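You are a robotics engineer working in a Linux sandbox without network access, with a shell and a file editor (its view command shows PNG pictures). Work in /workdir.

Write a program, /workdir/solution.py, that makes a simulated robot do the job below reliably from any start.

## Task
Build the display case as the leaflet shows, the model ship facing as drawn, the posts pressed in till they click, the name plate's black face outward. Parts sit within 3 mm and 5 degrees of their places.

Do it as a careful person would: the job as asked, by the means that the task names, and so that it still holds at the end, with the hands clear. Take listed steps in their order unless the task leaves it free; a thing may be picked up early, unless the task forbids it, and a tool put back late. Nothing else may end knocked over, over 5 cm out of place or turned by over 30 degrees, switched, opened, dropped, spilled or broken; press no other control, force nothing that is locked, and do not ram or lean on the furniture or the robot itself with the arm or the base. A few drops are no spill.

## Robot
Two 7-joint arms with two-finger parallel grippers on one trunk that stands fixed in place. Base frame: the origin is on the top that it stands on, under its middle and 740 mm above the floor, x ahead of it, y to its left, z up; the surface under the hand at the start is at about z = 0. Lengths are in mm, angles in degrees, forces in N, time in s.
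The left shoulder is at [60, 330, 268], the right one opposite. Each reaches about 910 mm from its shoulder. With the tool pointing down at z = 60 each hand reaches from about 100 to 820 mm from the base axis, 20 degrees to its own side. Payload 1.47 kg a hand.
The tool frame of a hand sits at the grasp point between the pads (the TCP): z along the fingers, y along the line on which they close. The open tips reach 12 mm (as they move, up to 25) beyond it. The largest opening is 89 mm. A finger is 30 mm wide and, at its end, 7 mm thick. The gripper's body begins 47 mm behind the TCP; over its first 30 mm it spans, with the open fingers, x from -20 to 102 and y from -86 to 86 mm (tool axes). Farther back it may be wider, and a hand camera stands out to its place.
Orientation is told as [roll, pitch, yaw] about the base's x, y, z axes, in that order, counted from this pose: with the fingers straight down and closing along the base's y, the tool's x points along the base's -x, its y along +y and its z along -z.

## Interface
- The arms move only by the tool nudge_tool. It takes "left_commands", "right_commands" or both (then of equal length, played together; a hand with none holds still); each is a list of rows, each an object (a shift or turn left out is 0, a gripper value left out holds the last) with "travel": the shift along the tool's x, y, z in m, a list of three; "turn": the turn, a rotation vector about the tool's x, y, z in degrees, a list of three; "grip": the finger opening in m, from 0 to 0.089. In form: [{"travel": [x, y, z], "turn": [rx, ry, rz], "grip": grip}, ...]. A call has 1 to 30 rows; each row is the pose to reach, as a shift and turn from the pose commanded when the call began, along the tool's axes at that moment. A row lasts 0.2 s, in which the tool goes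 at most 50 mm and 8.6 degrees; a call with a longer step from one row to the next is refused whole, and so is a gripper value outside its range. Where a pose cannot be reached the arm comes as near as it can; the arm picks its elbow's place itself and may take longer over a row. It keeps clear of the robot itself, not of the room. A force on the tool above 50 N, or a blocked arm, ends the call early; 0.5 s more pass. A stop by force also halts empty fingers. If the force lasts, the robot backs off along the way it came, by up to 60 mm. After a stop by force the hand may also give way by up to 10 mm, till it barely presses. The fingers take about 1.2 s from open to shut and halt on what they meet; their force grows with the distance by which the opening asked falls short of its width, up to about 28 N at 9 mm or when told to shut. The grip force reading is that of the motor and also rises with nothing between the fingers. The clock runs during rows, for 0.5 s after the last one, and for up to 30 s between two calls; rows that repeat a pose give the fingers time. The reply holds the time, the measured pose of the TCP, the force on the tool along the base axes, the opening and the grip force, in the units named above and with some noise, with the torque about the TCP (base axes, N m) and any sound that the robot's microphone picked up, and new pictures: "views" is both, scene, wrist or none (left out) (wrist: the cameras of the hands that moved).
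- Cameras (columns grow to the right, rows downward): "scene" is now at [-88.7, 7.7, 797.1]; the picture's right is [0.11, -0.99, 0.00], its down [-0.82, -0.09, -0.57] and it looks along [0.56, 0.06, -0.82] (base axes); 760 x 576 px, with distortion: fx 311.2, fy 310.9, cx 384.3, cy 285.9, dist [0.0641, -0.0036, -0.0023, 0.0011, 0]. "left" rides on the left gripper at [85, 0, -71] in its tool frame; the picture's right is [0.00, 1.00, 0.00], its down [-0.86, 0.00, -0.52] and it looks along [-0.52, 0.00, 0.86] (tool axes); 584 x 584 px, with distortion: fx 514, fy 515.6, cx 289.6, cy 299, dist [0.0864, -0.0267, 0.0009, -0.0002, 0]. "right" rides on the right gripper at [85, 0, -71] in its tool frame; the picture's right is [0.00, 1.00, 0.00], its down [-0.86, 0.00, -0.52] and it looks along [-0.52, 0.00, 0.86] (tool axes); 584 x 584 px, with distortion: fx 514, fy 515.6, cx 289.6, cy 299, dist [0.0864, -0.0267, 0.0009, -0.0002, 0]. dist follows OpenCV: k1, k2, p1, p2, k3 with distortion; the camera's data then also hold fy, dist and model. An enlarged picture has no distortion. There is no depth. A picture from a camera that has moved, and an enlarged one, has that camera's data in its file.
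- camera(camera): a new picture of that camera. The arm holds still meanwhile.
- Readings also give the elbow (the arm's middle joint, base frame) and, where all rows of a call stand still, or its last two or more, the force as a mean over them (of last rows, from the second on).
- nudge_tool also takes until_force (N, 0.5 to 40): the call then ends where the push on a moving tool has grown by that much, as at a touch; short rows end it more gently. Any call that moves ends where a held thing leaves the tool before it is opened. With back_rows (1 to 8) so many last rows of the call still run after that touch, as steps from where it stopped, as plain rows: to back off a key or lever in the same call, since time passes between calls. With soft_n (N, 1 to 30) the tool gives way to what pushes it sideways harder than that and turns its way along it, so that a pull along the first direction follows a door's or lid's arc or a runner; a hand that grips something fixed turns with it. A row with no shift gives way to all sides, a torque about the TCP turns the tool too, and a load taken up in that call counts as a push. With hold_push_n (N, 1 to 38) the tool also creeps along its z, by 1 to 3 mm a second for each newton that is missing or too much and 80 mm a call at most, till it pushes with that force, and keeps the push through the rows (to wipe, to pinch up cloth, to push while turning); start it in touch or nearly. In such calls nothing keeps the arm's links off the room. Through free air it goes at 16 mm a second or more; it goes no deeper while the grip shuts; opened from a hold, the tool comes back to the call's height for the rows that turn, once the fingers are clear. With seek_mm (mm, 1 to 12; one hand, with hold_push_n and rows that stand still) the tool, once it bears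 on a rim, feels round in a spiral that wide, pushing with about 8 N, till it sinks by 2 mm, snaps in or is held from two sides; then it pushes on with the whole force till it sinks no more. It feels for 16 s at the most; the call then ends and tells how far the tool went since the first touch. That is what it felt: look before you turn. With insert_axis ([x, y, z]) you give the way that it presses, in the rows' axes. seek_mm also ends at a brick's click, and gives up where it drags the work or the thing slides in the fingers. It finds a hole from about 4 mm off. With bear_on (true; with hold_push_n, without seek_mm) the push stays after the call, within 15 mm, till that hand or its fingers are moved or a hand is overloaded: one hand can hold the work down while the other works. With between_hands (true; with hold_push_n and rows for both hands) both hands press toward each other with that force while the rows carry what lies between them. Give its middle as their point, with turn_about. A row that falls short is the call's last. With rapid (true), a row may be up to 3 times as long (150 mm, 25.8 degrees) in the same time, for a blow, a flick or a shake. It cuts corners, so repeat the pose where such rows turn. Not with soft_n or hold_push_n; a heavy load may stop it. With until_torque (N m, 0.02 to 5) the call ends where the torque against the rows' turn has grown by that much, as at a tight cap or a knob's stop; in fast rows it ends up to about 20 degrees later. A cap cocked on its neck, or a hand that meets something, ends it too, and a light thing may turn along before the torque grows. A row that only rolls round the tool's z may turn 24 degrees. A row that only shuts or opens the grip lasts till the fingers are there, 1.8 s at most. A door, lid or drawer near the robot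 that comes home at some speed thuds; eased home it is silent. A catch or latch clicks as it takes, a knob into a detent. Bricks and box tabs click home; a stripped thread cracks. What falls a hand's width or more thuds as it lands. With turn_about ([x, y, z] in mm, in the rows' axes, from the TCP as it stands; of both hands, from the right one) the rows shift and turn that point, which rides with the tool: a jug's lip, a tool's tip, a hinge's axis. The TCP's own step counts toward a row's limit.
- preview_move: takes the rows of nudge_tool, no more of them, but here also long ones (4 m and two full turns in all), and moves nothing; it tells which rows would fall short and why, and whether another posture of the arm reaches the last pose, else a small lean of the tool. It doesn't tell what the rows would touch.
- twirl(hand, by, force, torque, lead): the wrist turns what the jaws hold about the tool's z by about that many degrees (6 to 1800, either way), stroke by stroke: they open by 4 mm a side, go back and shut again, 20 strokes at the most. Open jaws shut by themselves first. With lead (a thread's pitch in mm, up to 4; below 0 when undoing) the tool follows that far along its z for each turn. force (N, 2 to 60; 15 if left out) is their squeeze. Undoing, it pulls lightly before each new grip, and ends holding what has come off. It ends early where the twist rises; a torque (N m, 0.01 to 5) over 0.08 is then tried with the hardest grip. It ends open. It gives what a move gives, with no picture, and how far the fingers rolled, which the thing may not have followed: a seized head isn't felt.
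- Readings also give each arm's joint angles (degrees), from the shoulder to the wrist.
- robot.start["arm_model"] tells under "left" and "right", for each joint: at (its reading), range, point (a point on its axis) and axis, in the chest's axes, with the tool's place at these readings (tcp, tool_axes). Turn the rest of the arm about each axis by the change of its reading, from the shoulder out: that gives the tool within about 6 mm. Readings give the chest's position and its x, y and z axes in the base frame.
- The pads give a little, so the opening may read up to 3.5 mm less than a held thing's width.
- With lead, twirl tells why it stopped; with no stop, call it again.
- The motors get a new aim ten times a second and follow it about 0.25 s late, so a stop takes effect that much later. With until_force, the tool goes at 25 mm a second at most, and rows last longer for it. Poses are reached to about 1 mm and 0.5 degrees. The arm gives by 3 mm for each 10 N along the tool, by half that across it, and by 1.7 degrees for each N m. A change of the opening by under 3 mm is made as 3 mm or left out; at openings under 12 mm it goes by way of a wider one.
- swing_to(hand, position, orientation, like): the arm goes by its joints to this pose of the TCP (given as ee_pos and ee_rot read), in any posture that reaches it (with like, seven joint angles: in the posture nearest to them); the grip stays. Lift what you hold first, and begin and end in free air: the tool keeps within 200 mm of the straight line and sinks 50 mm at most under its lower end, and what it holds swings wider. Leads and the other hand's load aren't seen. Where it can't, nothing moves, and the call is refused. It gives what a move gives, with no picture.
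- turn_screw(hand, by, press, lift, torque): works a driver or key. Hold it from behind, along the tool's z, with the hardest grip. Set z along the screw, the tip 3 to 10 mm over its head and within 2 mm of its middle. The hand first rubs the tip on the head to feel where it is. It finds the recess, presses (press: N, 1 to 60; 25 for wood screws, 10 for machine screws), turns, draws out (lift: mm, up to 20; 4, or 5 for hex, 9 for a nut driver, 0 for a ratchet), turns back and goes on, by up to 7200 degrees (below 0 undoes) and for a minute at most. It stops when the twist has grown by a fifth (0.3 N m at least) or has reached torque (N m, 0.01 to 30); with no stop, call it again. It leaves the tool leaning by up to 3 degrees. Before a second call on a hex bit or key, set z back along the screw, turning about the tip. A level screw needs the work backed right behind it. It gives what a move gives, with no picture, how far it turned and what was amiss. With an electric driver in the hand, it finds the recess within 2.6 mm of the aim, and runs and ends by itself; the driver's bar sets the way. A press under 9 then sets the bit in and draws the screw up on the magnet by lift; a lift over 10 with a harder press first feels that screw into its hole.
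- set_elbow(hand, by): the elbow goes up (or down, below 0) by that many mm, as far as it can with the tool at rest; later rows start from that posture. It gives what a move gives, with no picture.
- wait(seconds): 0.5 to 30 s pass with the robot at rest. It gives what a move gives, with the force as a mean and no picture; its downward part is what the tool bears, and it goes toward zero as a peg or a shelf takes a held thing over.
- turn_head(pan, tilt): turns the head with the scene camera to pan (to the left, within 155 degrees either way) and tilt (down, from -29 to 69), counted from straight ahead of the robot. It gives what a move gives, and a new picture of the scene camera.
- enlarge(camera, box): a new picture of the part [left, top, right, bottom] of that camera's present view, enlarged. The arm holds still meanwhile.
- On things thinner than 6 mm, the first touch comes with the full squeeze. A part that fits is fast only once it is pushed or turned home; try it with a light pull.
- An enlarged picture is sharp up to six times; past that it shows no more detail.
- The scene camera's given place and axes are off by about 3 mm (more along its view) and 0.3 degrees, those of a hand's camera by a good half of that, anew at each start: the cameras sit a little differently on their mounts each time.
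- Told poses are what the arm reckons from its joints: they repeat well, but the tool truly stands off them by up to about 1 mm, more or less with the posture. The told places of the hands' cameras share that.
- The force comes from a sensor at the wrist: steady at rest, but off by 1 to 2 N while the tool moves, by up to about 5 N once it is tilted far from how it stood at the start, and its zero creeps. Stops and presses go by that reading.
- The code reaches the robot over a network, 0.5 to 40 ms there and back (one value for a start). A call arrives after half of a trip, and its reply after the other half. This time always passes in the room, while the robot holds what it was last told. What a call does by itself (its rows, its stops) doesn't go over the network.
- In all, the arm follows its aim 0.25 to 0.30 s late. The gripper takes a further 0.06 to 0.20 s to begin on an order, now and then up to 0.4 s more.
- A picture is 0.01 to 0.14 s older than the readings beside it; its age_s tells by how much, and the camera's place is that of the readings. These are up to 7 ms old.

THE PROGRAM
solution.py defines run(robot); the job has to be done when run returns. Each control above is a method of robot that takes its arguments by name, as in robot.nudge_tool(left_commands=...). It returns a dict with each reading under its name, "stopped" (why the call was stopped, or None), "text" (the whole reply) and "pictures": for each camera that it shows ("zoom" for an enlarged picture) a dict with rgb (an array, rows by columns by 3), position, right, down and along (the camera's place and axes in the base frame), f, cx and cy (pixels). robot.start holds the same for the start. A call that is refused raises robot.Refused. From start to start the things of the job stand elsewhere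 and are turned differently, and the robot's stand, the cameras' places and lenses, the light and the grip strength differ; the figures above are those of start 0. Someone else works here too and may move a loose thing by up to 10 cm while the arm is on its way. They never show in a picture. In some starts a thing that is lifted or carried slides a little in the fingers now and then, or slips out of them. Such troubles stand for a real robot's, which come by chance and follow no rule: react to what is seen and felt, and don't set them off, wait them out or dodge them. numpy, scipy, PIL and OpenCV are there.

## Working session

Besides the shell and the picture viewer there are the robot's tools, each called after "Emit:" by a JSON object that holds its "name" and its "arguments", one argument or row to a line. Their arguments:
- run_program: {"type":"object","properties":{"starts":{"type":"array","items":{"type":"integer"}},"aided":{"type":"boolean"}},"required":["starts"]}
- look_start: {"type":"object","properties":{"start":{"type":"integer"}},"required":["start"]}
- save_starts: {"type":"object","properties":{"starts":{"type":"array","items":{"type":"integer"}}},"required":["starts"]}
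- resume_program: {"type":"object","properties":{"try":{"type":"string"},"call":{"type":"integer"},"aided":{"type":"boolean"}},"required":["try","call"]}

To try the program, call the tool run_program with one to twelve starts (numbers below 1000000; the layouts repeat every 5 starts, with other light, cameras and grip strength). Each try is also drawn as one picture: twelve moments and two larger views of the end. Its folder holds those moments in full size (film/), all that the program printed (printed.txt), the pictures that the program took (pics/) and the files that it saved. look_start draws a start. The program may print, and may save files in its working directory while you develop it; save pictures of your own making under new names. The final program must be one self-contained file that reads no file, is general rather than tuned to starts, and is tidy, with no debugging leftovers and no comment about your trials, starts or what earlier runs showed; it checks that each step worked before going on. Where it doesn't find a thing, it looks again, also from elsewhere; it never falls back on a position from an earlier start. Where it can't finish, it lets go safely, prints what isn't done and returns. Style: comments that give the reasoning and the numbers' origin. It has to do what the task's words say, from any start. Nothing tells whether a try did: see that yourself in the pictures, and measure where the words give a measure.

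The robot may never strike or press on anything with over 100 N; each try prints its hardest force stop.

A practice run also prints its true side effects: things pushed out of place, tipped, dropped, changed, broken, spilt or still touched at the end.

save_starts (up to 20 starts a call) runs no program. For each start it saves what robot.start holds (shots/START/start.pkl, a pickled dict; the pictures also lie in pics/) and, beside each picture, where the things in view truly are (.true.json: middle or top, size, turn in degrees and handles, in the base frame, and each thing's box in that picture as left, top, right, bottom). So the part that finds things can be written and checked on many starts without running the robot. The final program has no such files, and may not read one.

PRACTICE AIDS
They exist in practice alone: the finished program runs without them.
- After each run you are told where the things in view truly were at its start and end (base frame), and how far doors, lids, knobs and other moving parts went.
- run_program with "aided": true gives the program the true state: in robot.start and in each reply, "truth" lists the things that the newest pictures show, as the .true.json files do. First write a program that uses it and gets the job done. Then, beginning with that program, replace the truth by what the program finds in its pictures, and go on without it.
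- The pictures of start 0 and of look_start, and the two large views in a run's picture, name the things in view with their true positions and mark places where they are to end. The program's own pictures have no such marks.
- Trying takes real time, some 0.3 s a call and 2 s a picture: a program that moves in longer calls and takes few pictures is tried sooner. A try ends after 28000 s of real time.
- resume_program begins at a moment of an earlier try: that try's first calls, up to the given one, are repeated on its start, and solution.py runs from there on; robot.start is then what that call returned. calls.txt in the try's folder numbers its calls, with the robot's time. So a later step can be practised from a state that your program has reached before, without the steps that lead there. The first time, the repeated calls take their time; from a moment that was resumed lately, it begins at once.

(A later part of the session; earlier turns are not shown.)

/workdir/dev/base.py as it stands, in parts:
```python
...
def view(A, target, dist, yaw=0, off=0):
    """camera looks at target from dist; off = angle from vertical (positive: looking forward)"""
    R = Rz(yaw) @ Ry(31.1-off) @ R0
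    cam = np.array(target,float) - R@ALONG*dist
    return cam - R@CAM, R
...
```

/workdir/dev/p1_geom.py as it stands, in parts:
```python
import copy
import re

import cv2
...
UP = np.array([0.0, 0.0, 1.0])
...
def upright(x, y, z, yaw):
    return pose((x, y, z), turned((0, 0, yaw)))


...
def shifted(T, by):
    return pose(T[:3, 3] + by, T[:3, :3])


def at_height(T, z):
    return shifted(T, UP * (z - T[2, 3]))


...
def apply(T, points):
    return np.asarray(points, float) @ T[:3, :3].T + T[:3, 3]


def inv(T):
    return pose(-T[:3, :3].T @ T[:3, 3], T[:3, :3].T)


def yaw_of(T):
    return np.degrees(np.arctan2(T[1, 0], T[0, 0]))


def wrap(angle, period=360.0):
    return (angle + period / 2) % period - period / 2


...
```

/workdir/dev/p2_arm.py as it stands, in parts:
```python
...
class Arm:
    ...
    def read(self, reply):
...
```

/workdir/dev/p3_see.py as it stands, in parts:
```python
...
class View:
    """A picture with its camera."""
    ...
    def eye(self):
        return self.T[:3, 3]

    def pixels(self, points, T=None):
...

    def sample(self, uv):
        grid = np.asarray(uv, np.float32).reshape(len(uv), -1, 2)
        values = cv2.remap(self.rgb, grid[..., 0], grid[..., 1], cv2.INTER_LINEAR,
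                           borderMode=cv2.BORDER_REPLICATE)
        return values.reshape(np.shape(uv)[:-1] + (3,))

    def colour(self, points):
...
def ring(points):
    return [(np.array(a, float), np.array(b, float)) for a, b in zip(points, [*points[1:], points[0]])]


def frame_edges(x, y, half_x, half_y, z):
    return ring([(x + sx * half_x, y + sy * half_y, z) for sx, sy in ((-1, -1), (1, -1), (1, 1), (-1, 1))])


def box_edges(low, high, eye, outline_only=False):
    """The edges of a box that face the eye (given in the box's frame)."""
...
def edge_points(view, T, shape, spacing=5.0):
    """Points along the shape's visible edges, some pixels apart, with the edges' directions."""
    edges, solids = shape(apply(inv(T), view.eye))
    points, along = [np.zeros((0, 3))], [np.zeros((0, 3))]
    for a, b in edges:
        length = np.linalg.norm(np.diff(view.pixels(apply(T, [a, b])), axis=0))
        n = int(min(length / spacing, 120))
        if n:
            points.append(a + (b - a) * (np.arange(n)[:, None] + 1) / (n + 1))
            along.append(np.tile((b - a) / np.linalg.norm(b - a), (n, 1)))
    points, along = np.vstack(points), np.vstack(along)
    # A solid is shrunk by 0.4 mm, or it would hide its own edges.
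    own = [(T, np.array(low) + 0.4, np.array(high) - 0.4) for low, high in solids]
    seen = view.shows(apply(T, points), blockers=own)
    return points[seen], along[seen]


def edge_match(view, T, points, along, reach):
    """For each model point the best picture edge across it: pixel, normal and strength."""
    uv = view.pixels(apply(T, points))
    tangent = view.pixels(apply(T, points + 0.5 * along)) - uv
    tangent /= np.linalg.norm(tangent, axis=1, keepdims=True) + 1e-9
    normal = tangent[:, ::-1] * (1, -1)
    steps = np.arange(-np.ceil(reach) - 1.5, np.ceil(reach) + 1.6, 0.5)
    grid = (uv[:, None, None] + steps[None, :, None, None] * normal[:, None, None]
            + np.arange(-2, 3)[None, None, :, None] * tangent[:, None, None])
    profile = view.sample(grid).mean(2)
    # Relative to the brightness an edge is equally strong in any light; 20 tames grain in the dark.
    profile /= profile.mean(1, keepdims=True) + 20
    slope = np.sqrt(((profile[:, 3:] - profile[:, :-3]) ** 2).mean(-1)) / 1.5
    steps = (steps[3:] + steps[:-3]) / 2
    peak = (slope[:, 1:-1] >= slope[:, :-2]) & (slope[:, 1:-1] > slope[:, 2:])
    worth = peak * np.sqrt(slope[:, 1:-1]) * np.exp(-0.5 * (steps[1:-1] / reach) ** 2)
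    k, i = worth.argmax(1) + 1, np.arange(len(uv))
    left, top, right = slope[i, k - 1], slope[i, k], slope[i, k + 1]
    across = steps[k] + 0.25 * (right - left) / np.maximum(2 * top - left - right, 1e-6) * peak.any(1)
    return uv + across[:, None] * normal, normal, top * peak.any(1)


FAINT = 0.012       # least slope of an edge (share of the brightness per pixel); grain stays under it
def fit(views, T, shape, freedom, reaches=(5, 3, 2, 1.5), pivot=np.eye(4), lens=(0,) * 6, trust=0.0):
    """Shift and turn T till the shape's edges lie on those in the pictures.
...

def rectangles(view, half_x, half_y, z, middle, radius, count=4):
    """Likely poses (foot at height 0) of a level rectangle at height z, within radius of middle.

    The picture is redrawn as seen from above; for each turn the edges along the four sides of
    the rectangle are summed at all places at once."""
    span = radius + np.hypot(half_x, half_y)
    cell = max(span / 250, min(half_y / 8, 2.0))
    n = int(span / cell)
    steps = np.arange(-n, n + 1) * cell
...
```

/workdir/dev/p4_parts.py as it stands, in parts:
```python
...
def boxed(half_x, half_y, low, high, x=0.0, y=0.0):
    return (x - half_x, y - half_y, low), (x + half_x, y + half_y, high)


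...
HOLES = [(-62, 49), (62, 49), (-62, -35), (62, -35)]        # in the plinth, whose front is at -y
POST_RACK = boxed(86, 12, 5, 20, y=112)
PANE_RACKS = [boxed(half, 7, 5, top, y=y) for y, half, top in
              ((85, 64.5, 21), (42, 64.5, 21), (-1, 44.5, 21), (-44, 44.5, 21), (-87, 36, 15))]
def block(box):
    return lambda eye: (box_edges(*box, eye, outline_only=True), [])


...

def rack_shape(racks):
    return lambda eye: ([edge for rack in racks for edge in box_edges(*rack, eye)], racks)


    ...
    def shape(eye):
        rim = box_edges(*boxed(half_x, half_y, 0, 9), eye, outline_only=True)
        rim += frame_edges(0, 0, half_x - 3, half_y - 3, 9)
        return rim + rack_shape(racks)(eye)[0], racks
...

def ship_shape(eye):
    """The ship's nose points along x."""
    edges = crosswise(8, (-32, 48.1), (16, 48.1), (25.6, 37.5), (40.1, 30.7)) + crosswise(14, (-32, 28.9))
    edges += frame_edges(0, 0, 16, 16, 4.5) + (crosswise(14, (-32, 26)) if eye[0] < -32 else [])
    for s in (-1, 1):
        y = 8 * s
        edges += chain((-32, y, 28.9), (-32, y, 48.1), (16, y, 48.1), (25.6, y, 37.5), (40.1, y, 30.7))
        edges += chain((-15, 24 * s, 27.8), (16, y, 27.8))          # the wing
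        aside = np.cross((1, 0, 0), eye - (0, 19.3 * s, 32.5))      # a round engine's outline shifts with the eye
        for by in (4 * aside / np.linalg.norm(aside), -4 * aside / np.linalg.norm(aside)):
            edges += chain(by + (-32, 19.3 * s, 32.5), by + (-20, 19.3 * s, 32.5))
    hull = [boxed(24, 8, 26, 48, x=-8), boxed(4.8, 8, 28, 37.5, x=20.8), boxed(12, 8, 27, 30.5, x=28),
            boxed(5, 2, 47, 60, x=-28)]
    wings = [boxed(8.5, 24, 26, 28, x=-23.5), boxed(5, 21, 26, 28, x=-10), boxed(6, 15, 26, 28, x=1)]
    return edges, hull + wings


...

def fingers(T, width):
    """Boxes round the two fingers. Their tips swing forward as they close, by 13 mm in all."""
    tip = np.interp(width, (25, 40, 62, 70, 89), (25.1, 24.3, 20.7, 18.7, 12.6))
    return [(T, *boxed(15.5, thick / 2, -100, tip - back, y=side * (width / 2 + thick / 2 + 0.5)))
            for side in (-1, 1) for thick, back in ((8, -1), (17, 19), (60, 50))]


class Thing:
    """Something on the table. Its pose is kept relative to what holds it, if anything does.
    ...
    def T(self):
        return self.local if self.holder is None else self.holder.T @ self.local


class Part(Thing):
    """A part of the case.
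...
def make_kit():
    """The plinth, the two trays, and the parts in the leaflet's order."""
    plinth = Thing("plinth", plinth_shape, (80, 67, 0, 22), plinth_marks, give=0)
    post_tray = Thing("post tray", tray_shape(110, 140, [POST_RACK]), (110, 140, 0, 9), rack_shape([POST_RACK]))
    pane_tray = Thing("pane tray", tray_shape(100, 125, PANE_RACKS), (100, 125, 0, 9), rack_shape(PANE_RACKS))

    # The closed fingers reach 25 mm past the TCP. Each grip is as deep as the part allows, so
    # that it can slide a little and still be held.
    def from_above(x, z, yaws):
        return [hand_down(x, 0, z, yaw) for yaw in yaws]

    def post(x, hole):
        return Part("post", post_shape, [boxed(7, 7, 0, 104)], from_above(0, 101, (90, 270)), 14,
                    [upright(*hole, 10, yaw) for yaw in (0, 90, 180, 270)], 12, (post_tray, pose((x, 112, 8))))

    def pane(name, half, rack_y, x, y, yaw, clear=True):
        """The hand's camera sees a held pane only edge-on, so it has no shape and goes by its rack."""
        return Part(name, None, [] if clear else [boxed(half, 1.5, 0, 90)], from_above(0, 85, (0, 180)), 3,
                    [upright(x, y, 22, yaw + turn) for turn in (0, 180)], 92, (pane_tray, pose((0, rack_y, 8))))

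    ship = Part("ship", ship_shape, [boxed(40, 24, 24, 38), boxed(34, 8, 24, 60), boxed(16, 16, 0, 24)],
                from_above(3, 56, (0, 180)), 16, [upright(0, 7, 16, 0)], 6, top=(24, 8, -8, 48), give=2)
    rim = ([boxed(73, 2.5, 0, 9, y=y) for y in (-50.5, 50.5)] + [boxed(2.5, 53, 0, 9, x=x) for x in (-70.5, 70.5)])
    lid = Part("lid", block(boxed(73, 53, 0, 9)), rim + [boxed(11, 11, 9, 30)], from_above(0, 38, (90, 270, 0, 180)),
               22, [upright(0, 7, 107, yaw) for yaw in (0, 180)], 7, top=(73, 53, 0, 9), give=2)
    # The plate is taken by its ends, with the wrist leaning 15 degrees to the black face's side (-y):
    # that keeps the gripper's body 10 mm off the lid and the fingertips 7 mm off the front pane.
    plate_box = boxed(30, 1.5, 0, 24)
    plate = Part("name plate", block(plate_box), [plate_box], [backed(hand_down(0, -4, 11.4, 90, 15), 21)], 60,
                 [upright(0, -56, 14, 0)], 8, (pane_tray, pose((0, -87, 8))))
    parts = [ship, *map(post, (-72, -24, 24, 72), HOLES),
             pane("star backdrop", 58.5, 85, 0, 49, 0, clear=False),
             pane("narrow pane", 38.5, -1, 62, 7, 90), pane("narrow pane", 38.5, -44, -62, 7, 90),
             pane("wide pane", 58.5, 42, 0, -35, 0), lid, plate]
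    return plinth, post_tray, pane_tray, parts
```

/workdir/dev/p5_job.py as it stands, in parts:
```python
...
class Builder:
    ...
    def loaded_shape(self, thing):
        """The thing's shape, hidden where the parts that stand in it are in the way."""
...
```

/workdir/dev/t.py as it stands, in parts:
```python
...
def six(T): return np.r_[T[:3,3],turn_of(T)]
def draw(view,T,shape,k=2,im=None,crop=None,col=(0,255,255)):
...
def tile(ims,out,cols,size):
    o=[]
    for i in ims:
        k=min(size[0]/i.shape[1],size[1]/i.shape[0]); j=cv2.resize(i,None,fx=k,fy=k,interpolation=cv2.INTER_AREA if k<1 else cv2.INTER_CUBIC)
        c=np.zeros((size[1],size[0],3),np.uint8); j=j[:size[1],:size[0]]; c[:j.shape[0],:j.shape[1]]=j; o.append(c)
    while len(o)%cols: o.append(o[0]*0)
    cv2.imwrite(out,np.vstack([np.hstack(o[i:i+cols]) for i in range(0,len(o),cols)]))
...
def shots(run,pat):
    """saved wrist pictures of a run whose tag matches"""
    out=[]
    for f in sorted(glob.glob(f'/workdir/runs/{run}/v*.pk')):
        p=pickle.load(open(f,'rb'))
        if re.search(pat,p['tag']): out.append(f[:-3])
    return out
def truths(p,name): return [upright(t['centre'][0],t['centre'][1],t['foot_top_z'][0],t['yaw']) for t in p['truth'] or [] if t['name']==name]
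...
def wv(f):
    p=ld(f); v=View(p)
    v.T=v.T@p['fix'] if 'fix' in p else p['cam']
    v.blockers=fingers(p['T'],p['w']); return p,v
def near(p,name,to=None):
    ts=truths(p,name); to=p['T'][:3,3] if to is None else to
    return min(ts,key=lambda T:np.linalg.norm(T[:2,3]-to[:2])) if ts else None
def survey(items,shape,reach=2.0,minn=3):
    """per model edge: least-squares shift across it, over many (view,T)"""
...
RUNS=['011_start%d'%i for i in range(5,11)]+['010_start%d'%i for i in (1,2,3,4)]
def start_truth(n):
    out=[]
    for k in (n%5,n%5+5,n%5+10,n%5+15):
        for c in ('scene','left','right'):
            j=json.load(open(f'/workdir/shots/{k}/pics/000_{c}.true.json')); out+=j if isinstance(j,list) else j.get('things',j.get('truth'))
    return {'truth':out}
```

```bash
cd /workdir; python3 - <<'E'
f='dev/p3_see.py'; s=open(f).read()
s=s.replace('''    """Points along the shape's visible edges, some pixels apart, with the edges' directions."""
    edges, solids = shape(apply(inv(T), view.eye))
    points, along = [np.zeros((0, 3))], [np.zeros((0, 3))]
    for a, b in edges:
        length = np.linalg.norm(np.diff(view.pixels(apply(T, [a, b])), axis=0))
        n = int(min(length / spacing, 120))
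        if n:
            points.append(a + (b - a) * (np.arange(n)[:, None] + 1) / (n + 1))
            along.append(np.tile((b - a) / np.linalg.norm(b - a), (n, 1)))
''','''    """Points along the shape's visible edges, some pixels apart, with the edges' directions.

    An edge gets 16 points at most, or a few long ones that lie on a wrong line would outvote the
    short ones that show it."""
    edges, solids = shape(apply(inv(T), view.eye))
    points, along = [np.zeros((0, 3))], [np.zeros((0, 3))]
    for a, b in edges:
        length = np.linalg.norm(np.diff(view.pixels(apply(T, [a, b])), axis=0))
        n = int(min(length / spacing, 16))
        if n:
            points.append(a + (b - a) * (np.arange(n)[:, None] + 1) / (n + 1))
            along.append(np.tile((b - a) / np.linalg.norm(b - a), (n, 1)))
''')
s=s.replace('''def edge_match(view, T, points, along, reach):
    """For each model point the best picture edge across it: pixel, normal and strength."""
    uv = view.pixels(apply(T, points))
    tangent = view.pixels(apply(T, points + 0.5 * along)) - uv
    tangent /= np.linalg.norm(tangent, axis=1, keepdims=True) + 1e-9
    normal = tangent[:, ::-1] * (1, -1)
''','''def projected(view, T, points, along):
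    """The points' pixels, with the picture's directions along and across their edges."""
    uv = view.pixels(apply(T, points))
    tangent = view.pixels(apply(T, points + 0.5 * along)) - uv
    tangent /= np.linalg.norm(tangent, axis=1, keepdims=True) + 1e-9
    return uv, tangent, tangent[:, ::-1] * (1, -1)


def edge_match(view, T, points, along, reach):
    """For each model point the best picture edge across it: pixel, normal and strength."""
    uv, tangent, normal = projected(view, T, points, along)
''')
s=s.replace('''def rectangles(view''','''def sweep(view, T, shape, span, turns, count=3):
    """The poses within span mm and these turns of T at which most of the shape lies on picture edges."""
    step = 1.5 * np.linalg.norm(T[:3, 3] - view.eye) / view.f[0]      # an edge is some 3 pixels wide
    ticks = np.arange(-np.ceil(span / step), np.ceil(span / step) + 1) * step
    shifts = np.stack([*np.meshgrid(ticks, ticks), np.zeros((len(ticks),) * 2)], -1).reshape(-1, 3)
    scores = np.zeros((len(turns), len(shifts)))
    for score, turn in zip(scores, turns):
        base = T @ upright(0, 0, 0, turn)
        points, along = edge_points(view, base, shape)
        if len(points):
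            _, _, (nx, ny) = (a.T for a in projected(view, base, points, along))
            flow = view.sample(view.pixels(apply(base, points) + shifts[:, None]), view.flow)
            score[:] = np.maximum(flow[..., 0] * (nx * nx - ny * ny) + flow[..., 1] * 2 * nx * ny, 0).mean(1)
    best = []
    for _ in range(count):
        i, j = np.unravel_index(scores.argmax(), scores.shape)
        best.append(shifted(T @ upright(0, 0, 0, turns[i]), shifts[j]))
        scores[:, np.linalg.norm(shifts - shifts[j], axis=1) < 2.5 * step] = -1
    return best


def rectangles(view''')
s=s.replace('''    def sample(self, uv):
        grid = np.asarray(uv, np.float32).reshape(len(uv), -1, 2)
        values = cv2.remap(self.rgb, grid[..., 0], grid[..., 1], cv2.INTER_LINEAR,
                           borderMode=cv2.BORDER_REPLICATE)
        return values.reshape(np.shape(uv)[:-1] + (3,))
''','''    @functools.cached_property
    def flow(self):
        """The picture's edges as vectors of twice their angle, so that light-dark equals dark-light.

        Strong and faint edges count nearly alike."""
        level = cv2.GaussianBlur(np.log(self.rgb + 20), (0, 0), 0.7)
        dx, dy = (cv2.Sobel(level, -1, *d) / 8 for d in ((1, 0), (0, 1)))
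        flow = np.dstack([(dx * dx - dy * dy).mean(2), (2 * dx * dy).mean(2)])
        size = np.linalg.norm(flow, axis=2, keepdims=True) + 1e-12
        return flow / size * np.sqrt(size) / (np.sqrt(size) + 3 * FAINT)

    def sample(self, uv, picture=None):
        grid = np.asarray(uv, np.float32).reshape(len(uv), -1, 2)
        values = cv2.remap(self.rgb if picture is None else picture, grid[..., 0], grid[..., 1], cv2.INTER_LINEAR,
                           borderMode=cv2.BORDER_REPLICATE)
        return values.reshape(np.shape(uv)[:-1] + (-1,))
''')
open(f,'w').write(s)
f='dev/p1_geom.py'; s=open(f).read()
open(f,'w').write(s.replace("import copy\n","import copy\nimport functools\n"))
f='dev/p4_parts.py'; s=open(f).read()
s=s.replace('''def fingers(T''','''def lid_shape(eye):
    """A dark skirt, seen through the clear top, and a round knob."""
    edges = box_edges(*boxed(73, 53, 0, 7), eye, outline_only=True)
    for a, b in frame_edges(0, 0, 70, 50, 0):
        z = 0 if eye @ (a + b) < (a + b) @ (a + b) / 2 else 7      # a wall's inner face shows down to its foot
        edges.append((a + z * UP, b + z * UP))
    knob = ring([(10.8 * np.cos(t), 10.8 * np.sin(t), 29.6) for t in np.radians(np.arange(0, 360, 30))])
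    return edges + knob, [boxed(9, 9, 9, 29)]


def fingers(T''').replace('Part("lid", block(boxed(73, 53, 0, 9)),','Part("lid", lid_shape,').replace("top=(73, 53, 0, 9)","top=(73, 53, 0, 7)")
open(f,'w').write(s)
E
cat > /tmp/a.py <<'E'
exec(open('/workdir/dev/t.py').read())
plinth,pt,pn,parts=make_kit()
def sh(eye):
    e,s=pn.shape(eye)
    for lo,hi in PANE_RACKS:
        e+=frame_edges(0,(lo[1]+hi[1])/2,hi[0]-5,2,hi[2]-3)
    return e+frame_edges(0,0,97,122,5),s
items=[]
R=RUNS+['013_start%d'%i for i in (12,14,15)]
for run in R:
    for f in shots(run,'pick .*(pane|backdrop|plate)')[::1]:
        p,v=wv(f); Tt=near(p,'pane tray')
        if Tt is None: continue
        r=fit([v],Tt,pn.shape,(2,2,.5,0,0,1)); 
        if r[1]>.5: items.append((v,r[0]))
print(len(items))
survey(items,sh,reach=3,minn=8)
E
python3 /tmp/a.py
```

```text
78
-100 -125 9 | -100 125 9  n 52 d [ 0.3 -0.   0.1] r 0.3 s 0.053
-100 -125 9 | 100 -125 9  n 39 d [ 0.  -0.  -0.2] r 0.1 s 0.057
-100 125 9 | 100 125 9  n 70 d [-0.  -0.   0.2] r 0.2 s 0.067
-97 -122 5 | 97 -122 5  n 45 d [-0.  -0.4 -0.6] r 0.2 s 0.207
-97 -122 9 | 97 -122 9  n 45 d [-0.  -0.5 -0.5] r 0.1 s 0.281
-97 122 5 | -97 -122 5  n 53 d [-1.8 -0.  -1.6] r 1.3 s 0.084
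-97 122 9 | -97 -122 9  n 53 d [-0.1  0.  -0.4] r 0.2 s 0.141
-64.5 35 5 | -64.5 35 21  n 32 d [-0.   0.2  0. ] r 0.3 s 0.086
-64.5 35 5 | -64.5 49 5  n 26 d [ 0.  -0.  -0.1] r 0.5 s 0.096
-64.5 35 5 | 64.5 35 5  n 43 d [-0.   0.1  0. ] r 0.2 s 0.101
-64.5 35 21 | -64.5 49 21  n 74 d [ 0.1  0.  -0.3] r 0.1 s 0.108
-64.5 35 21 | 64.5 35 21  n 78 d [-0.   0.1 -0.2] r 0.1 s 0.136
-64.5 49 5 | -64.5 49 21  n 14 d [ 0.1 -0.7  0. ] r 0.4 s 0.134
-64.5 49 5 | 64.5 49 5  n 21 d [ 0.  -0.  -0.2] r 0.4 s 0.128
-64.5 49 21 | 64.5 49 21  n 77 d [ 0.  -0.1  0. ] r 0.1 s 0.195
-64.5 78 5 | -64.5 78 21  n 40 d [ 0.1  0.2 -0. ] r 0.3 s 0.077
-64.5 78 5 | -64.5 92 5  n 23 d [-0. -0. -0.] r 0.4 s 0.104
-64.5 78 5 | 64.5 78 5  n 51 d [-0.   0.   0.4] r 0.1 s 0.088
-64.5 78 21 | -64.5 92 21  n 70 d [ 0.   0.  -0.3] r 0.2 s 0.121
-64.5 78 21 | 64.5 78 21  n 77 d [-0.   0.1 -0.1] r 0.1 s 0.180
-64.5 92 5 | -64.5 92 21  n 9 d [0.7 0.8 0. ] r 0.1 s 0.174
-64.5 92 21 | 64.5 92 21  n 70 d [ 0.   0.  -0.1] r 0.2 s 0.088
-44.5 -51 5 | -44.5 -51 21  n 21 d [-0.1  0.3 -0. ] r 0.2 s 0.107
-44.5 -51 5 | -44.5 -37 5  n 22 d [ 0.  0. -0.] r 0.1 s 0.053
-44.5 -51 5 | 44.5 -51 5  n 11 d [ 0.   0.2 -0.1] r 0.2 s 0.122
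-44.5 -51 21 | -44.5 -37 21  n 74 d [ 0.1  0.  -0.4] r 0.1 s 0.075
-44.5 -51 21 | 44.5 -51 21  n 68 d [-0.   0.  -0.1] r 0.1 s 0.076
-44.5 -37 5 | -44.5 -37 21  n 43 d [-0.1 -0.3 -0. ] r 0.2 s 0.123
-44.5 -37 5 | 44.5 -37 5  n 53 d [-0.  -0.   0.3] r 0.2 s 0.085
-44.5 -37 21 | 44.5 -37 21  n 77 d [-0.  -0.1  0. ] r 0.1 s 0.247
-44.5 -8 5 | -44.5 -8 21  n 31 d [ 0.   0.1 -0. ] r 0.2 s 0.107
-44.5 -8 5 | -44.5 6 5  n 26 d [ 0. -0.  0.] r 0.1 s 0.049
-44.5 -8 5 | 44.5 -8 5  n 25 d [0.  0.  0.1] r 0.1 s 0.108
-44.5 -8 21 | -44.5 6 21  n 78 d [ 0.1  0.  -0.3] r 0.1 s 0.109
-44.5 -8 21 | 44.5 -8 21  n 78 d [-0.   0.1 -0.1] r 0.1 s 0.103
-44.5 6 5 | -44.5 6 21  n 32 d [-0.1 -0.2 -0. ] r 0.1 s 0.150
-44.5 6 5 | 44.5 6 5  n 35 d [-0.  -0.   0.2] r 0.2 s 0.103
-44.5 6 21 | 44.5 6 21  n 78 d [ 0.  -0.1  0.1] r 0.1 s 0.254
-36 -94 5 | -36 -94 15  n 8 d [-0.1  0.1 -0. ] r 0.1 s 0.091
-36 -94 5 | -36 -80 5  n 15 d [ 1.1 -0.  -0.2] r 1.2 s 0.235
-36 -94 15 | -36 -80 15  n 58 d [-0.   0.  -0.2] r 0.2 s 0.064
-36 -94 15 | 36 -94 15  n 45 d [ 0.   0.1 -0.5] r 0.6 s 0.114
-36 -80 5 | -36 -80 15  n 20 d [-0.  -0.2 -0. ] r 0.2 s 0.154
-36 -80 5 | 36 -80 5  n 57 d [-0.   0.   0.6] r 0.1 s 0.138
-36 -80 15 | 36 -80 15  n 68 d [ 0.  -0.1 -0.1] r 0.1 s 0.191
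36 -94 5 | 36 -94 15  n 11 d [-0.2  0.   0. ] r 0.2 s 0.064
36 -94 5 | 36 -80 5  n 25 d [-0.1 -0.  -0.2] r 0.1 s 0.080
36 -94 15 | 36 -80 15  n 54 d [ 0.1 -0.  -0.1] r 0.2 s 0.056
36 -80 5 | 36 -80 15  n 16 d [-0.2 -0.3 -0. ] r 0.2 s 0.241
44.5 -51 5 | 44.5 -51 21  n 30 d [-0.3 -0.1 -0. ] r 0.2 s 0.069
44.5 -51 5 | 44.5 -37 5  n 36 d [-0.2 -0.   0.1] r 0.2 s 0.088
44.5 -51 21 | 44.5 -37 21  n 71 d [ 0.  -0.  -0.1] r 0.2 s 0.058
44.5 -37 5 | 44.5 -37 21  n 40 d [-0.3 -0.3 -0. ] r 0.1 s 0.213
44.5 -8 5 | 44.5 -8 21  n 34 d [-0.2  0.1 -0. ] r 0.3 s 0.087
44.5 -8 5 | 44.5 6 5  n 42 d [-0.2 -0.   0.1] r 0.2 s 0.092
44.5 -8 21 | 44.5 6 21  n 78 d [-0.  -0.  -0.2] r 0.2 s 0.072
44.5 6 5 | 44.5 6 21  n 32 d [-0.2 -0.2 -0. ] r 0.2 s 0.200
64.5 35 5 | 64.5 35 21  n 29 d [-0.3  0.2 -0. ] r 0.4 s 0.100
64.5 35 5 | 64.5 49 5  n 41 d [-0.1 -0.   0.3] r 0.2 s 0.090
64.5 35 21 | 64.5 49 21  n 76 d [ 0.  -0.  -0.2] r 0.2 s 0.076
64.5 49 5 | 64.5 49 21  n 16 d [-0.1 -0.1 -0. ] r 0.3 s 0.100
64.5 78 5 | 64.5 78 21  n 36 d [-0.3  0.3 -0. ] r 0.2 s 0.125
64.5 78 5 | 64.5 92 5  n 37 d [-0.1 -0.   0.2] r 0.3 s 0.095
64.5 78 21 | 64.5 92 21  n 70 d [ 0.  -0.  -0.2] r 0.2 s 0.072
64.5 92 5 | 64.5 92 21  n 16 d [-0.1 -0.3 -0. ] r 0.4 s 0.079
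97 -122 5 | 97 122 5  n 46 d [ 0.2 -0.  -0.2] r 0.2 s 0.187
97 -122 9 | 97 122 9  n 46 d [ 0.4 -0.  -0.1] r 0.2 s 0.307
97 122 5 | -97 122 5  n 70 d [-0.   0.7 -0.7] r 0.5 s 0.149
97 122 9 | -97 122 9  n 70 d [-0.   0.3 -0.3] r 0.1 s 0.192
100 -125 0 | 100 125 0  n 10 d [-0.3  0.   0. ] r 0.1 s 0.160
100 -125 9 | 100 125 9  n 36 d [-0.2 -0.   0.2] r 0.2 s 0.053
```

```bash
cd /workdir; cat > /tmp/a.py <<'E'
exec(open('/workdir/dev/t.py').read())
plinth,pt,pn,parts=make_kit()
def sh(eye):
    e=[]
    for lo,hi in PANE_RACKS:
        e+=frame_edges(0,(lo[1]+hi[1])/2,hi[0]-5,2,hi[2]-3)
    return e,[]
items=[];i2=[]
R=RUNS+['013_start%d'%i for i in (12,14,15)]
for run in R:
    for f in shots(run,'pick .*(pane|backdrop|plate)')[::1]:
        p,v=wv(f); Tt=near(p,'pane tray')
        if Tt is None: continue
        r=fit([v],Tt,pn.shape,(2,2,.5,0,0,1)); 
        if r[1]>.5: items.append((v,r[0]))
    for f in shots(run,'pick .*post'):
        p,v=wv(f); Tt=near(p,'post tray')
        if Tt is None: continue
        r=fit([v],Tt,pt.shape,(2,2,.5,0,0,1)); 
        if r[1]>.5: i2.append((v,r[0]))
survey(items,sh,reach=3,minn=8)
k=[i for i,(v,T) in enumerate(items) if v.eye[2]<260]
ims=[draw(items[i][0],items[i][1],sh,k=3,crop=20) for i in (k[3],k[18])]
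tile(ims,'/tmp/o.png',2,(800,800))
E
python3 /tmp/a.py
```

```text
-59.5 40 18 | 59.5 40 18  n 78 d [-0. -0.  2.] r 0.4 s 0.164
-59.5 44 18 | -59.5 40 18  n 13 d [ 0.7 -0.   0.1] r 0.1 s 0.192
-59.5 83 18 | 59.5 83 18  n 75 d [-0.   0.4  1.1] r 0.9 s 0.218
-59.5 87 18 | -59.5 83 18  n 10 d [0.7 0.  0. ] r 0.3 s 0.239
-39.5 -46 18 | 39.5 -46 18  n 68 d [-0.  -0.   2.8] r 0.1 s 0.232
-39.5 -42 18 | -39.5 -46 18  n 9 d [1.  0.  0.2] r 0.1 s 0.246
-39.5 -3 18 | 39.5 -3 18  n 78 d [-0.   0.1  2.9] r 0.2 s 0.234
-39.5 1 18 | -39.5 -3 18  n 13 d [ 1.  -0.   0.2] r 0.2 s 0.233
-31 -89 12 | 31 -89 12  n 45 d [-0.   0.2 -0.2] r 0.4 s 0.046
31 -89 12 | 31 -85 12  n 10 d [-0.8  0.   0.3] r 0.1 s 0.157
31 -85 12 | -31 -85 12  n 55 d [ 0.  -0.9 -0.2] r 0.7 s 0.128
39.5 -46 18 | 39.5 -42 18  n 14 d [-0.9 -0.   0.3] r 0.4 s 0.147
39.5 -42 18 | -39.5 -42 18  n 73 d [ 0.  -0.4  1.2] r 0.7 s 0.189
39.5 -3 18 | 39.5 1 18  n 20 d [-0.9  0.   0.2] r 0.6 s 0.133
39.5 1 18 | -39.5 1 18  n 78 d [ 0.  -0.4  1.5] r 0.4 s 0.223
59.5 40 18 | 59.5 44 18  n 20 d [-0.5 -0.   0.2] r 0.2 s 0.111
59.5 44 18 | -59.5 44 18  n 78 d [ 0.  -0.1  2.4] r 0.1 s 0.129
59.5 83 18 | 59.5 87 18  n 16 d [-0.7 -0.   0.1] r 0.4 s 0.193
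59.5 87 18 | -59.5 87 18  n 73 d [ 0.   0.4 -0.1] r 0.7 s 0.179
```

View /tmp/o.png

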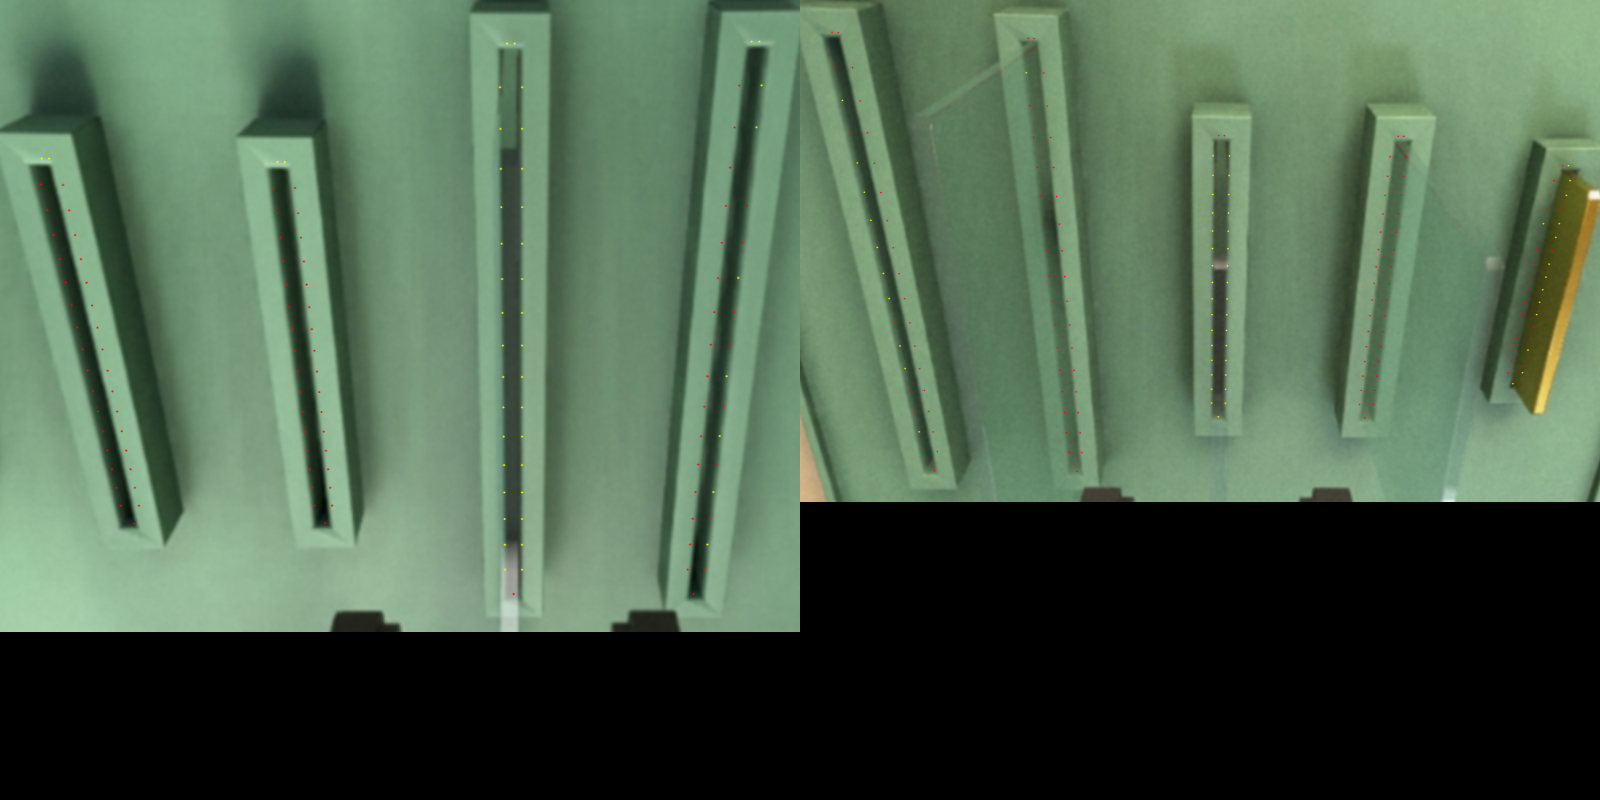

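```bash
cd /workdir; python3 - <<'E'
f='dev/p4_parts.py'; s=open(f).read()
old=s[s.index("def rack_shape"):s.index("def ship_shape")]
new='''def rack_shape(racks, slots):
    return lambda eye: ([edge for rack in racks for edge in box_edges(*rack, eye)] + slots, racks)


def tray_shape(half_x, half_y, racks):
    """The rim is under 3 mm thick; with both its edges in the shape, neither is taken for the other."""
    def shape(eye):
        rim = box_edges(*boxed(half_x, half_y, 0, 9), eye, outline_only=True)
        edges, solids = racks(eye)
        return rim + frame_edges(0, 0, half_x - 2.8, half_y - 2.8, 9) + edges, solids
    return shape


'''
s=s.replace(old,new)
old=s[s.index("    post_tray = Thing("):s.index("    # The closed fingers reach")]
new='''    sockets = rack_shape([POST_RACK], [edge for x in SOCKETS for edge in frame_edges(x, 112, 5.2, 5.2, 20)])
    slots = rack_shape(PANE_RACKS, [edge for low, high in PANE_RACKS
                                    for edge in frame_edges(0, low[1] + 7, high[0] - 5.8, 1.8, high[2])])
    post_tray = Thing("post tray", tray_shape(110, 140, sockets), (110, 140, 0, 9), sockets)
    pane_tray = Thing("pane tray", tray_shape(100, 125, slots), (100, 125, 0, 9), slots)

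'''
s=s.replace(old,new).replace("POST_RACK = boxed","SOCKETS = (-72, -24, 24, 72)        # along the post rack\nPOST_RACK = boxed").replace("map(post, (-72, -24, 24, 72), HOLES)","map(post, SOCKETS, HOLES)")
s=s.replace("top=(24, 8, -8, 48), give=2)","top=(24, 8, -8, 48))").replace("top=(73, 53, 0, 7), give=2)","top=(73, 53, 0, 7))")
open(f,'w').write(s)
E
cat > /tmp/b.py <<'E'
exec(open('/workdir/dev/t.py').read())
rng=np.random.default_rng(0)
B=Builder.__new__(Builder); B.plinth,B.post_tray,B.pane_tray,B.parts=make_kit()
def settle(thing,view,T,span=14):
    shape=B.loaded_shape(thing)
    return max((fit([view],R,shape,(2,2,thing.give,0,0,1),(3,2,1.5))[:2] for R in sweep(view,T,shape,span,(-1.6,-0.8,0,.8,1.6))),key=lambda f:f[1])
R=RUNS+['013_start%d'%i for i in (11,12,13,14,15)]
def go(thing,name,pat,z,every=1,zmin=200):
    res=[];t0=time.time()
    for run in R:
        for f in shots(run,pat)[::every]:
            p,v=wv(f); Tt=near(p,name)
            if Tt is None or p['T'][2,3]<zmin or abs(Tt[2,3]-z)>2: continue
            T0=at_height(Tt@upright(*rng.uniform(-11,11,2),0,rng.uniform(-1,1)),z)
            T,s=settle(thing,v,T0); d=(six(T)-six(Tt)); d[5]=wrap(yaw_of(T)-yaw_of(Tt))
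            res.append(np.r_[d[[0,1,2,5]],s])
            if np.hypot(*d[:2])>2.2 or s<.5: print('  ',run,f[-4:],p['tag'],res[-1])
    res=np.array(res); print(name,len(res),'sd',res[:,:4].std(0),'support',np.percentile(res[:,4],[0,10,50]),'%.2f s each'%((time.time()-t0)/len(res)))
go(B.parts[0],'model ship','pick .*ship',5,1)
go(B.parts[-2],'case lid','pick .*lid',5)
go(B.pane_tray,'pane tray','pick .*(pane|backdrop|plate)',0)
go(B.post_tray,'post tray','pick .*post',0,2)
E
python3 /tmp/b.py
```

```text
model ship 21 sd [0.51 0.38 0.05 0.31] support [0.66 0.71 0.74] 0.27 s each
case lid 12 sd [0.68 0.62 0.12 0.37] support [0.74 0.84 0.92] 0.26 s each
pane tray 40 sd [0.57 0.64 0.24 0.22] support [0.65 0.71 0.8 ] 0.62 s each
   011_start7 v050 pick corner post [-1.47  2.   -0.    0.43  0.89]
   011_start10 v083 pick corner post [-0.48  3.78  0.   -0.36  0.69]
post tray 47 sd [0.89 0.99 0.11 0.31] support [0.63 0.74 0.86] 0.21 s each
```

```bash
cd /workdir; cat > /tmp/a.py <<'E'
exec(open('/tmp/b.py').read().split("R=RUNS")[0])
p,v=wv('/workdir/runs/011_start10/v083'); Tt=near(p,'post tray'); sh=B.loaded_shape(B.post_tray); ims=[]
for R in sweep(v,Tt,sh,14,(-1.6,-0.8,0,.8,1.6)):
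    T,s,_=fit([v],R,sh,(2,2,.5,0,0,1),(3,2,1.5)); print(six(R),six(T),s); ims.append(draw(v,T,sh,k=1.4))
print(six(Tt))
tile(ims[:2],'/tmp/o.png',2,(800,800))
E
python3 /tmp/a.py
```

```text
[453.02 264.98   0.     0.     0.    87.  ] [453.37 265.16  -0.02   0.     0.    86.69] 0.5999999999569434
[453.02 267.93   0.     0.     0.    87.  ] [453.51 267.77  -0.     0.     0.    86.64] 0.6456561469502995
[453.02 262.04   0.     0.     0.    87.  ] [453.27 263.11  -0.05   0.     0.    86.72] 0.4399999999920815
[454. 264.   0.   0.   0.  87.]
```

View /tmp/o.png

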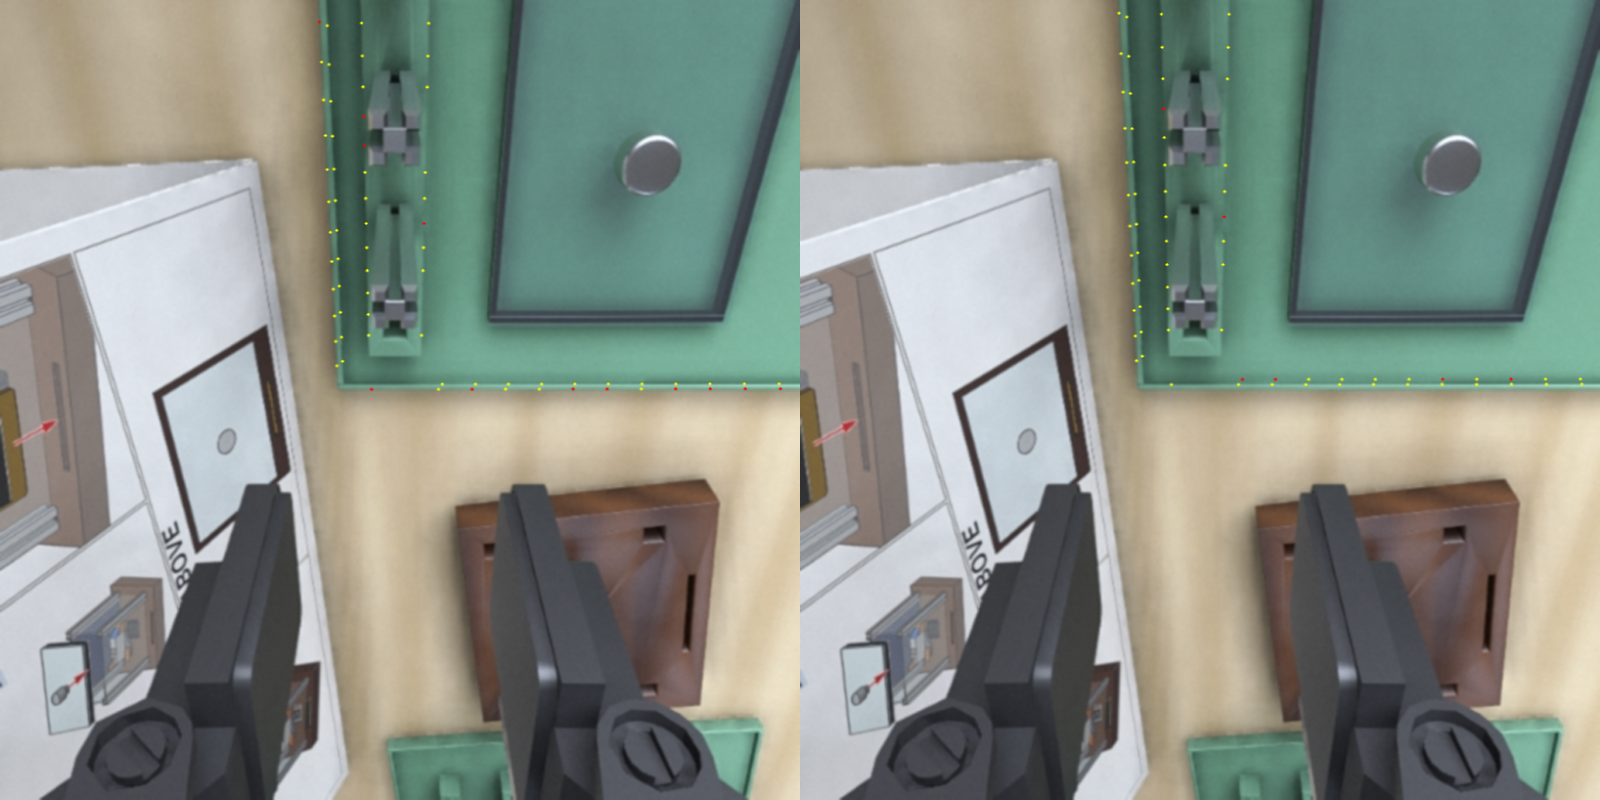

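```bash
cd /workdir; cat > /tmp/a.py <<'E'
exec(open('/tmp/b.py').read().split("R=RUNS")[0])
def like(view,T,shape):
    points,along=edge_points(view,T,shape,3.0)
    if not len(points): return 0
    uv,_,n=projected(view,T,points,along); nx,ny=n.T
    fl=view.sample(uv[None],view.flow)[0]
    return np.maximum(fl[:,0]*(nx*nx-ny*ny)+fl[:,1]*2*nx*ny,0).mean()
def postmarks(eye):
    e,s=B.post_tray.marks(eye)
    for x in SOCKETS: e=e+box_edges(*boxed(7,7,20,110,x,112),eye,True)
    return e,s
for run in ['012_start11','012_start12']+['013_start%d'%i for i in range(11,16)]:
    st=start_truth(int(run.split('start')[1]))
    for f in sorted(glob.glob(f'/workdir/runs/{run}/s*.pk')):
        p=ld(f[:-3]); tag=p['tag'][7:]
        th={'plinth':B.plinth,'post tray':B.post_tray,'pane tray':B.pane_tray}.get(tag)
        if th is None or int(f[-6:-3])>30: continue
        v=View(p); Tt=truths(st,tag)[0]; out=[]
        for turn in (0,180):
            T,s=settle(th,v,Tt@upright(0,0,0,turn))
            m=fit([v],T,th.marks,(0.3,0.3,0,0,0,0.1),(1.5,))[1]
            out+=[s,m,like(v,T,th.marks),like(v,T,postmarks) if th is B.post_tray else 0]
        print(run,tag,'raw ' if p.get('dist') is not None else 'zoom',np.array(out[:4]),np.array(out[4:]))
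E
python3 /tmp/a.py | sort -k2,4 -s
```

```text
012_start11 pane tray raw  [0.76 0.71 0.49 0.  ] [0.65 0.15 0.44 0.  ]
012_start12 pane tray raw  [0.62 0.   0.43 0.  ] [0.63 0.   0.4  0.  ]
013_start11 pane tray raw  [0.58 0.57 0.44 0.  ] [0.59 0.13 0.41 0.  ]
013_start12 pane tray raw  [0.57 0.   0.49 0.  ] [0.63 0.   0.4  0.  ]
013_start13 pane tray raw  [0.62 0.   0.48 0.  ] [0.62 0.   0.4  0.  ]
013_start13 pane tray raw  [0.53 0.   0.48 0.  ] [0.53 0.   0.4  0.  ]
013_start14 pane tray raw  [0.59 0.   0.41 0.  ] [0.58 0.   0.4  0.  ]
013_start15 pane tray raw  [0.82 0.33 0.51 0.  ] [0.69 0.19 0.42 0.  ]
012_start11 pane tray zoom [0.43 0.59 0.57 0.  ] [0.44 0.22 0.42 0.  ]
012_start12 pane tray zoom [0.8  0.7  0.55 0.  ] [0.52 0.19 0.4  0.  ]
013_start11 pane tray zoom [0.53 0.68 0.58 0.  ] [0.44 0.11 0.43 0.  ]
013_start12 pane tray zoom [0.78 0.69 0.55 0.  ] [0.52 0.19 0.4  0.  ]
013_start13 pane tray zoom [0.73 0.72 0.54 0.  ] [0.42 0.21 0.39 0.  ]
013_start13 pane tray zoom [0.75 0.63 0.51 0.  ] [0.52 0.21 0.38 0.  ]
013_start14 pane tray zoom [0.82 0.71 0.52 0.  ] [0.59 0.26 0.38 0.  ]
013_start15 pane tray zoom [0.55 0.55 0.51 0.  ] [0.53 0.22 0.39 0.  ]
012_start11 plinth raw  [0.68 0.   0.53 0.  ] [0.68 0.   0.2  0.  ]
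013_start11 plinth raw  [0.68 0.   0.53 0.  ] [0.68 0.   0.2  0.  ]
013_start11 plinth raw  [0.73 0.   0.46 0.  ] [0.73 0.   0.24 0.  ]
012_start12 plinth raw  [0.78 0.   0.68 0.  ] [0.78 0.   0.32 0.  ]
013_start12 plinth raw  [0.78 0.   0.68 0.  ] [0.78 0.   0.32 0.  ]
013_start13 plinth raw  [0.87 0.   0.5  0.  ] [0.87 0.   0.34 0.  ]
013_start14 plinth raw  [0.89 0.   0.72 0.  ] [0.89 0.   0.27 0.  ]
013_start15 plinth raw  [0.89 0.   0.73 0.  ] [0.89 0.   0.25 0.  ]
012_start11 plinth zoom [0.34 0.19 0.58 0.  ] [0.34 0.   0.06 0.  ]
013_start11 plinth zoom [0.4  0.   0.87 0.  ] [0.4 0.  0.1 0. ]
013_start11 plinth zoom [0.46 0.21 0.77 0.  ] [0.46 0.   0.07 0.  ]
013_start15 plinth zoom [0.51 0.25 0.67 0.  ] [0.51 0.06 0.09 0.  ]
012_start12 plinth zoom [0.65 0.93 0.87 0.  ] [0.65 0.06 0.1  0.  ]
013_start12 plinth zoom [0.65 0.93 0.87 0.  ] [0.65 0.06 0.11 0.  ]
013_start13 plinth zoom [0.78 0.79 0.83 0.  ] [0.78 0.   0.07 0.  ]
013_start14 plinth zoom [0.8  0.79 0.83 0.  ] [0.8  0.04 0.07 0.  ]
012_start11 post tray raw  [0.85 0.4  0.42 0.39] [0.72 0.2  0.29 0.17]
012_start12 post tray raw  [0.75 0.4  0.45 0.48] [0.65 0.07 0.22 0.11]
013_start11 post tray raw  [0.81 0.4  0.42 0.37] [0.45 0.2  0.25 0.17]
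013_start12 post tray raw  [0.75 0.4  0.46 0.48] [0.65 0.07 0.22 0.11]
013_start13 post tray raw  [0.89 0.4  0.47 0.46] [0.61 0.   0.31 0.17]
013_start14 post tray raw  [0.81 0.4  0.49 0.46] [0.75 0.   0.21 0.14]
013_start15 post tray raw  [0.93 0.6  0.49 0.48] [0.72 0.17 0.27 0.15]
012_start11 post tray zoom [0.45 0.3  0.34 0.38] [0.35 0.11 0.15 0.11]
012_start12 post tray zoom [0.77 0.49 0.3  0.34] [0.56 0.06 0.15 0.08]
013_start11 post tray zoom [0.53 0.22 0.26 0.29] [0.42 0.14 0.21 0.12]
013_start12 post tray zoom [0.78 0.51 0.3  0.34] [0.57 0.06 0.15 0.08]
013_start13 post tray zoom [0.66 0.51 0.33 0.39] [0.55 0.05 0.2  0.11]
013_start14 post tray zoom [0.85 0.5  0.32 0.4 ] [0.59 0.   0.17 0.09]
013_start15 post tray zoom [0.67 0.35 0.25 0.28] [0.54 0.02 0.16 0.08]
```

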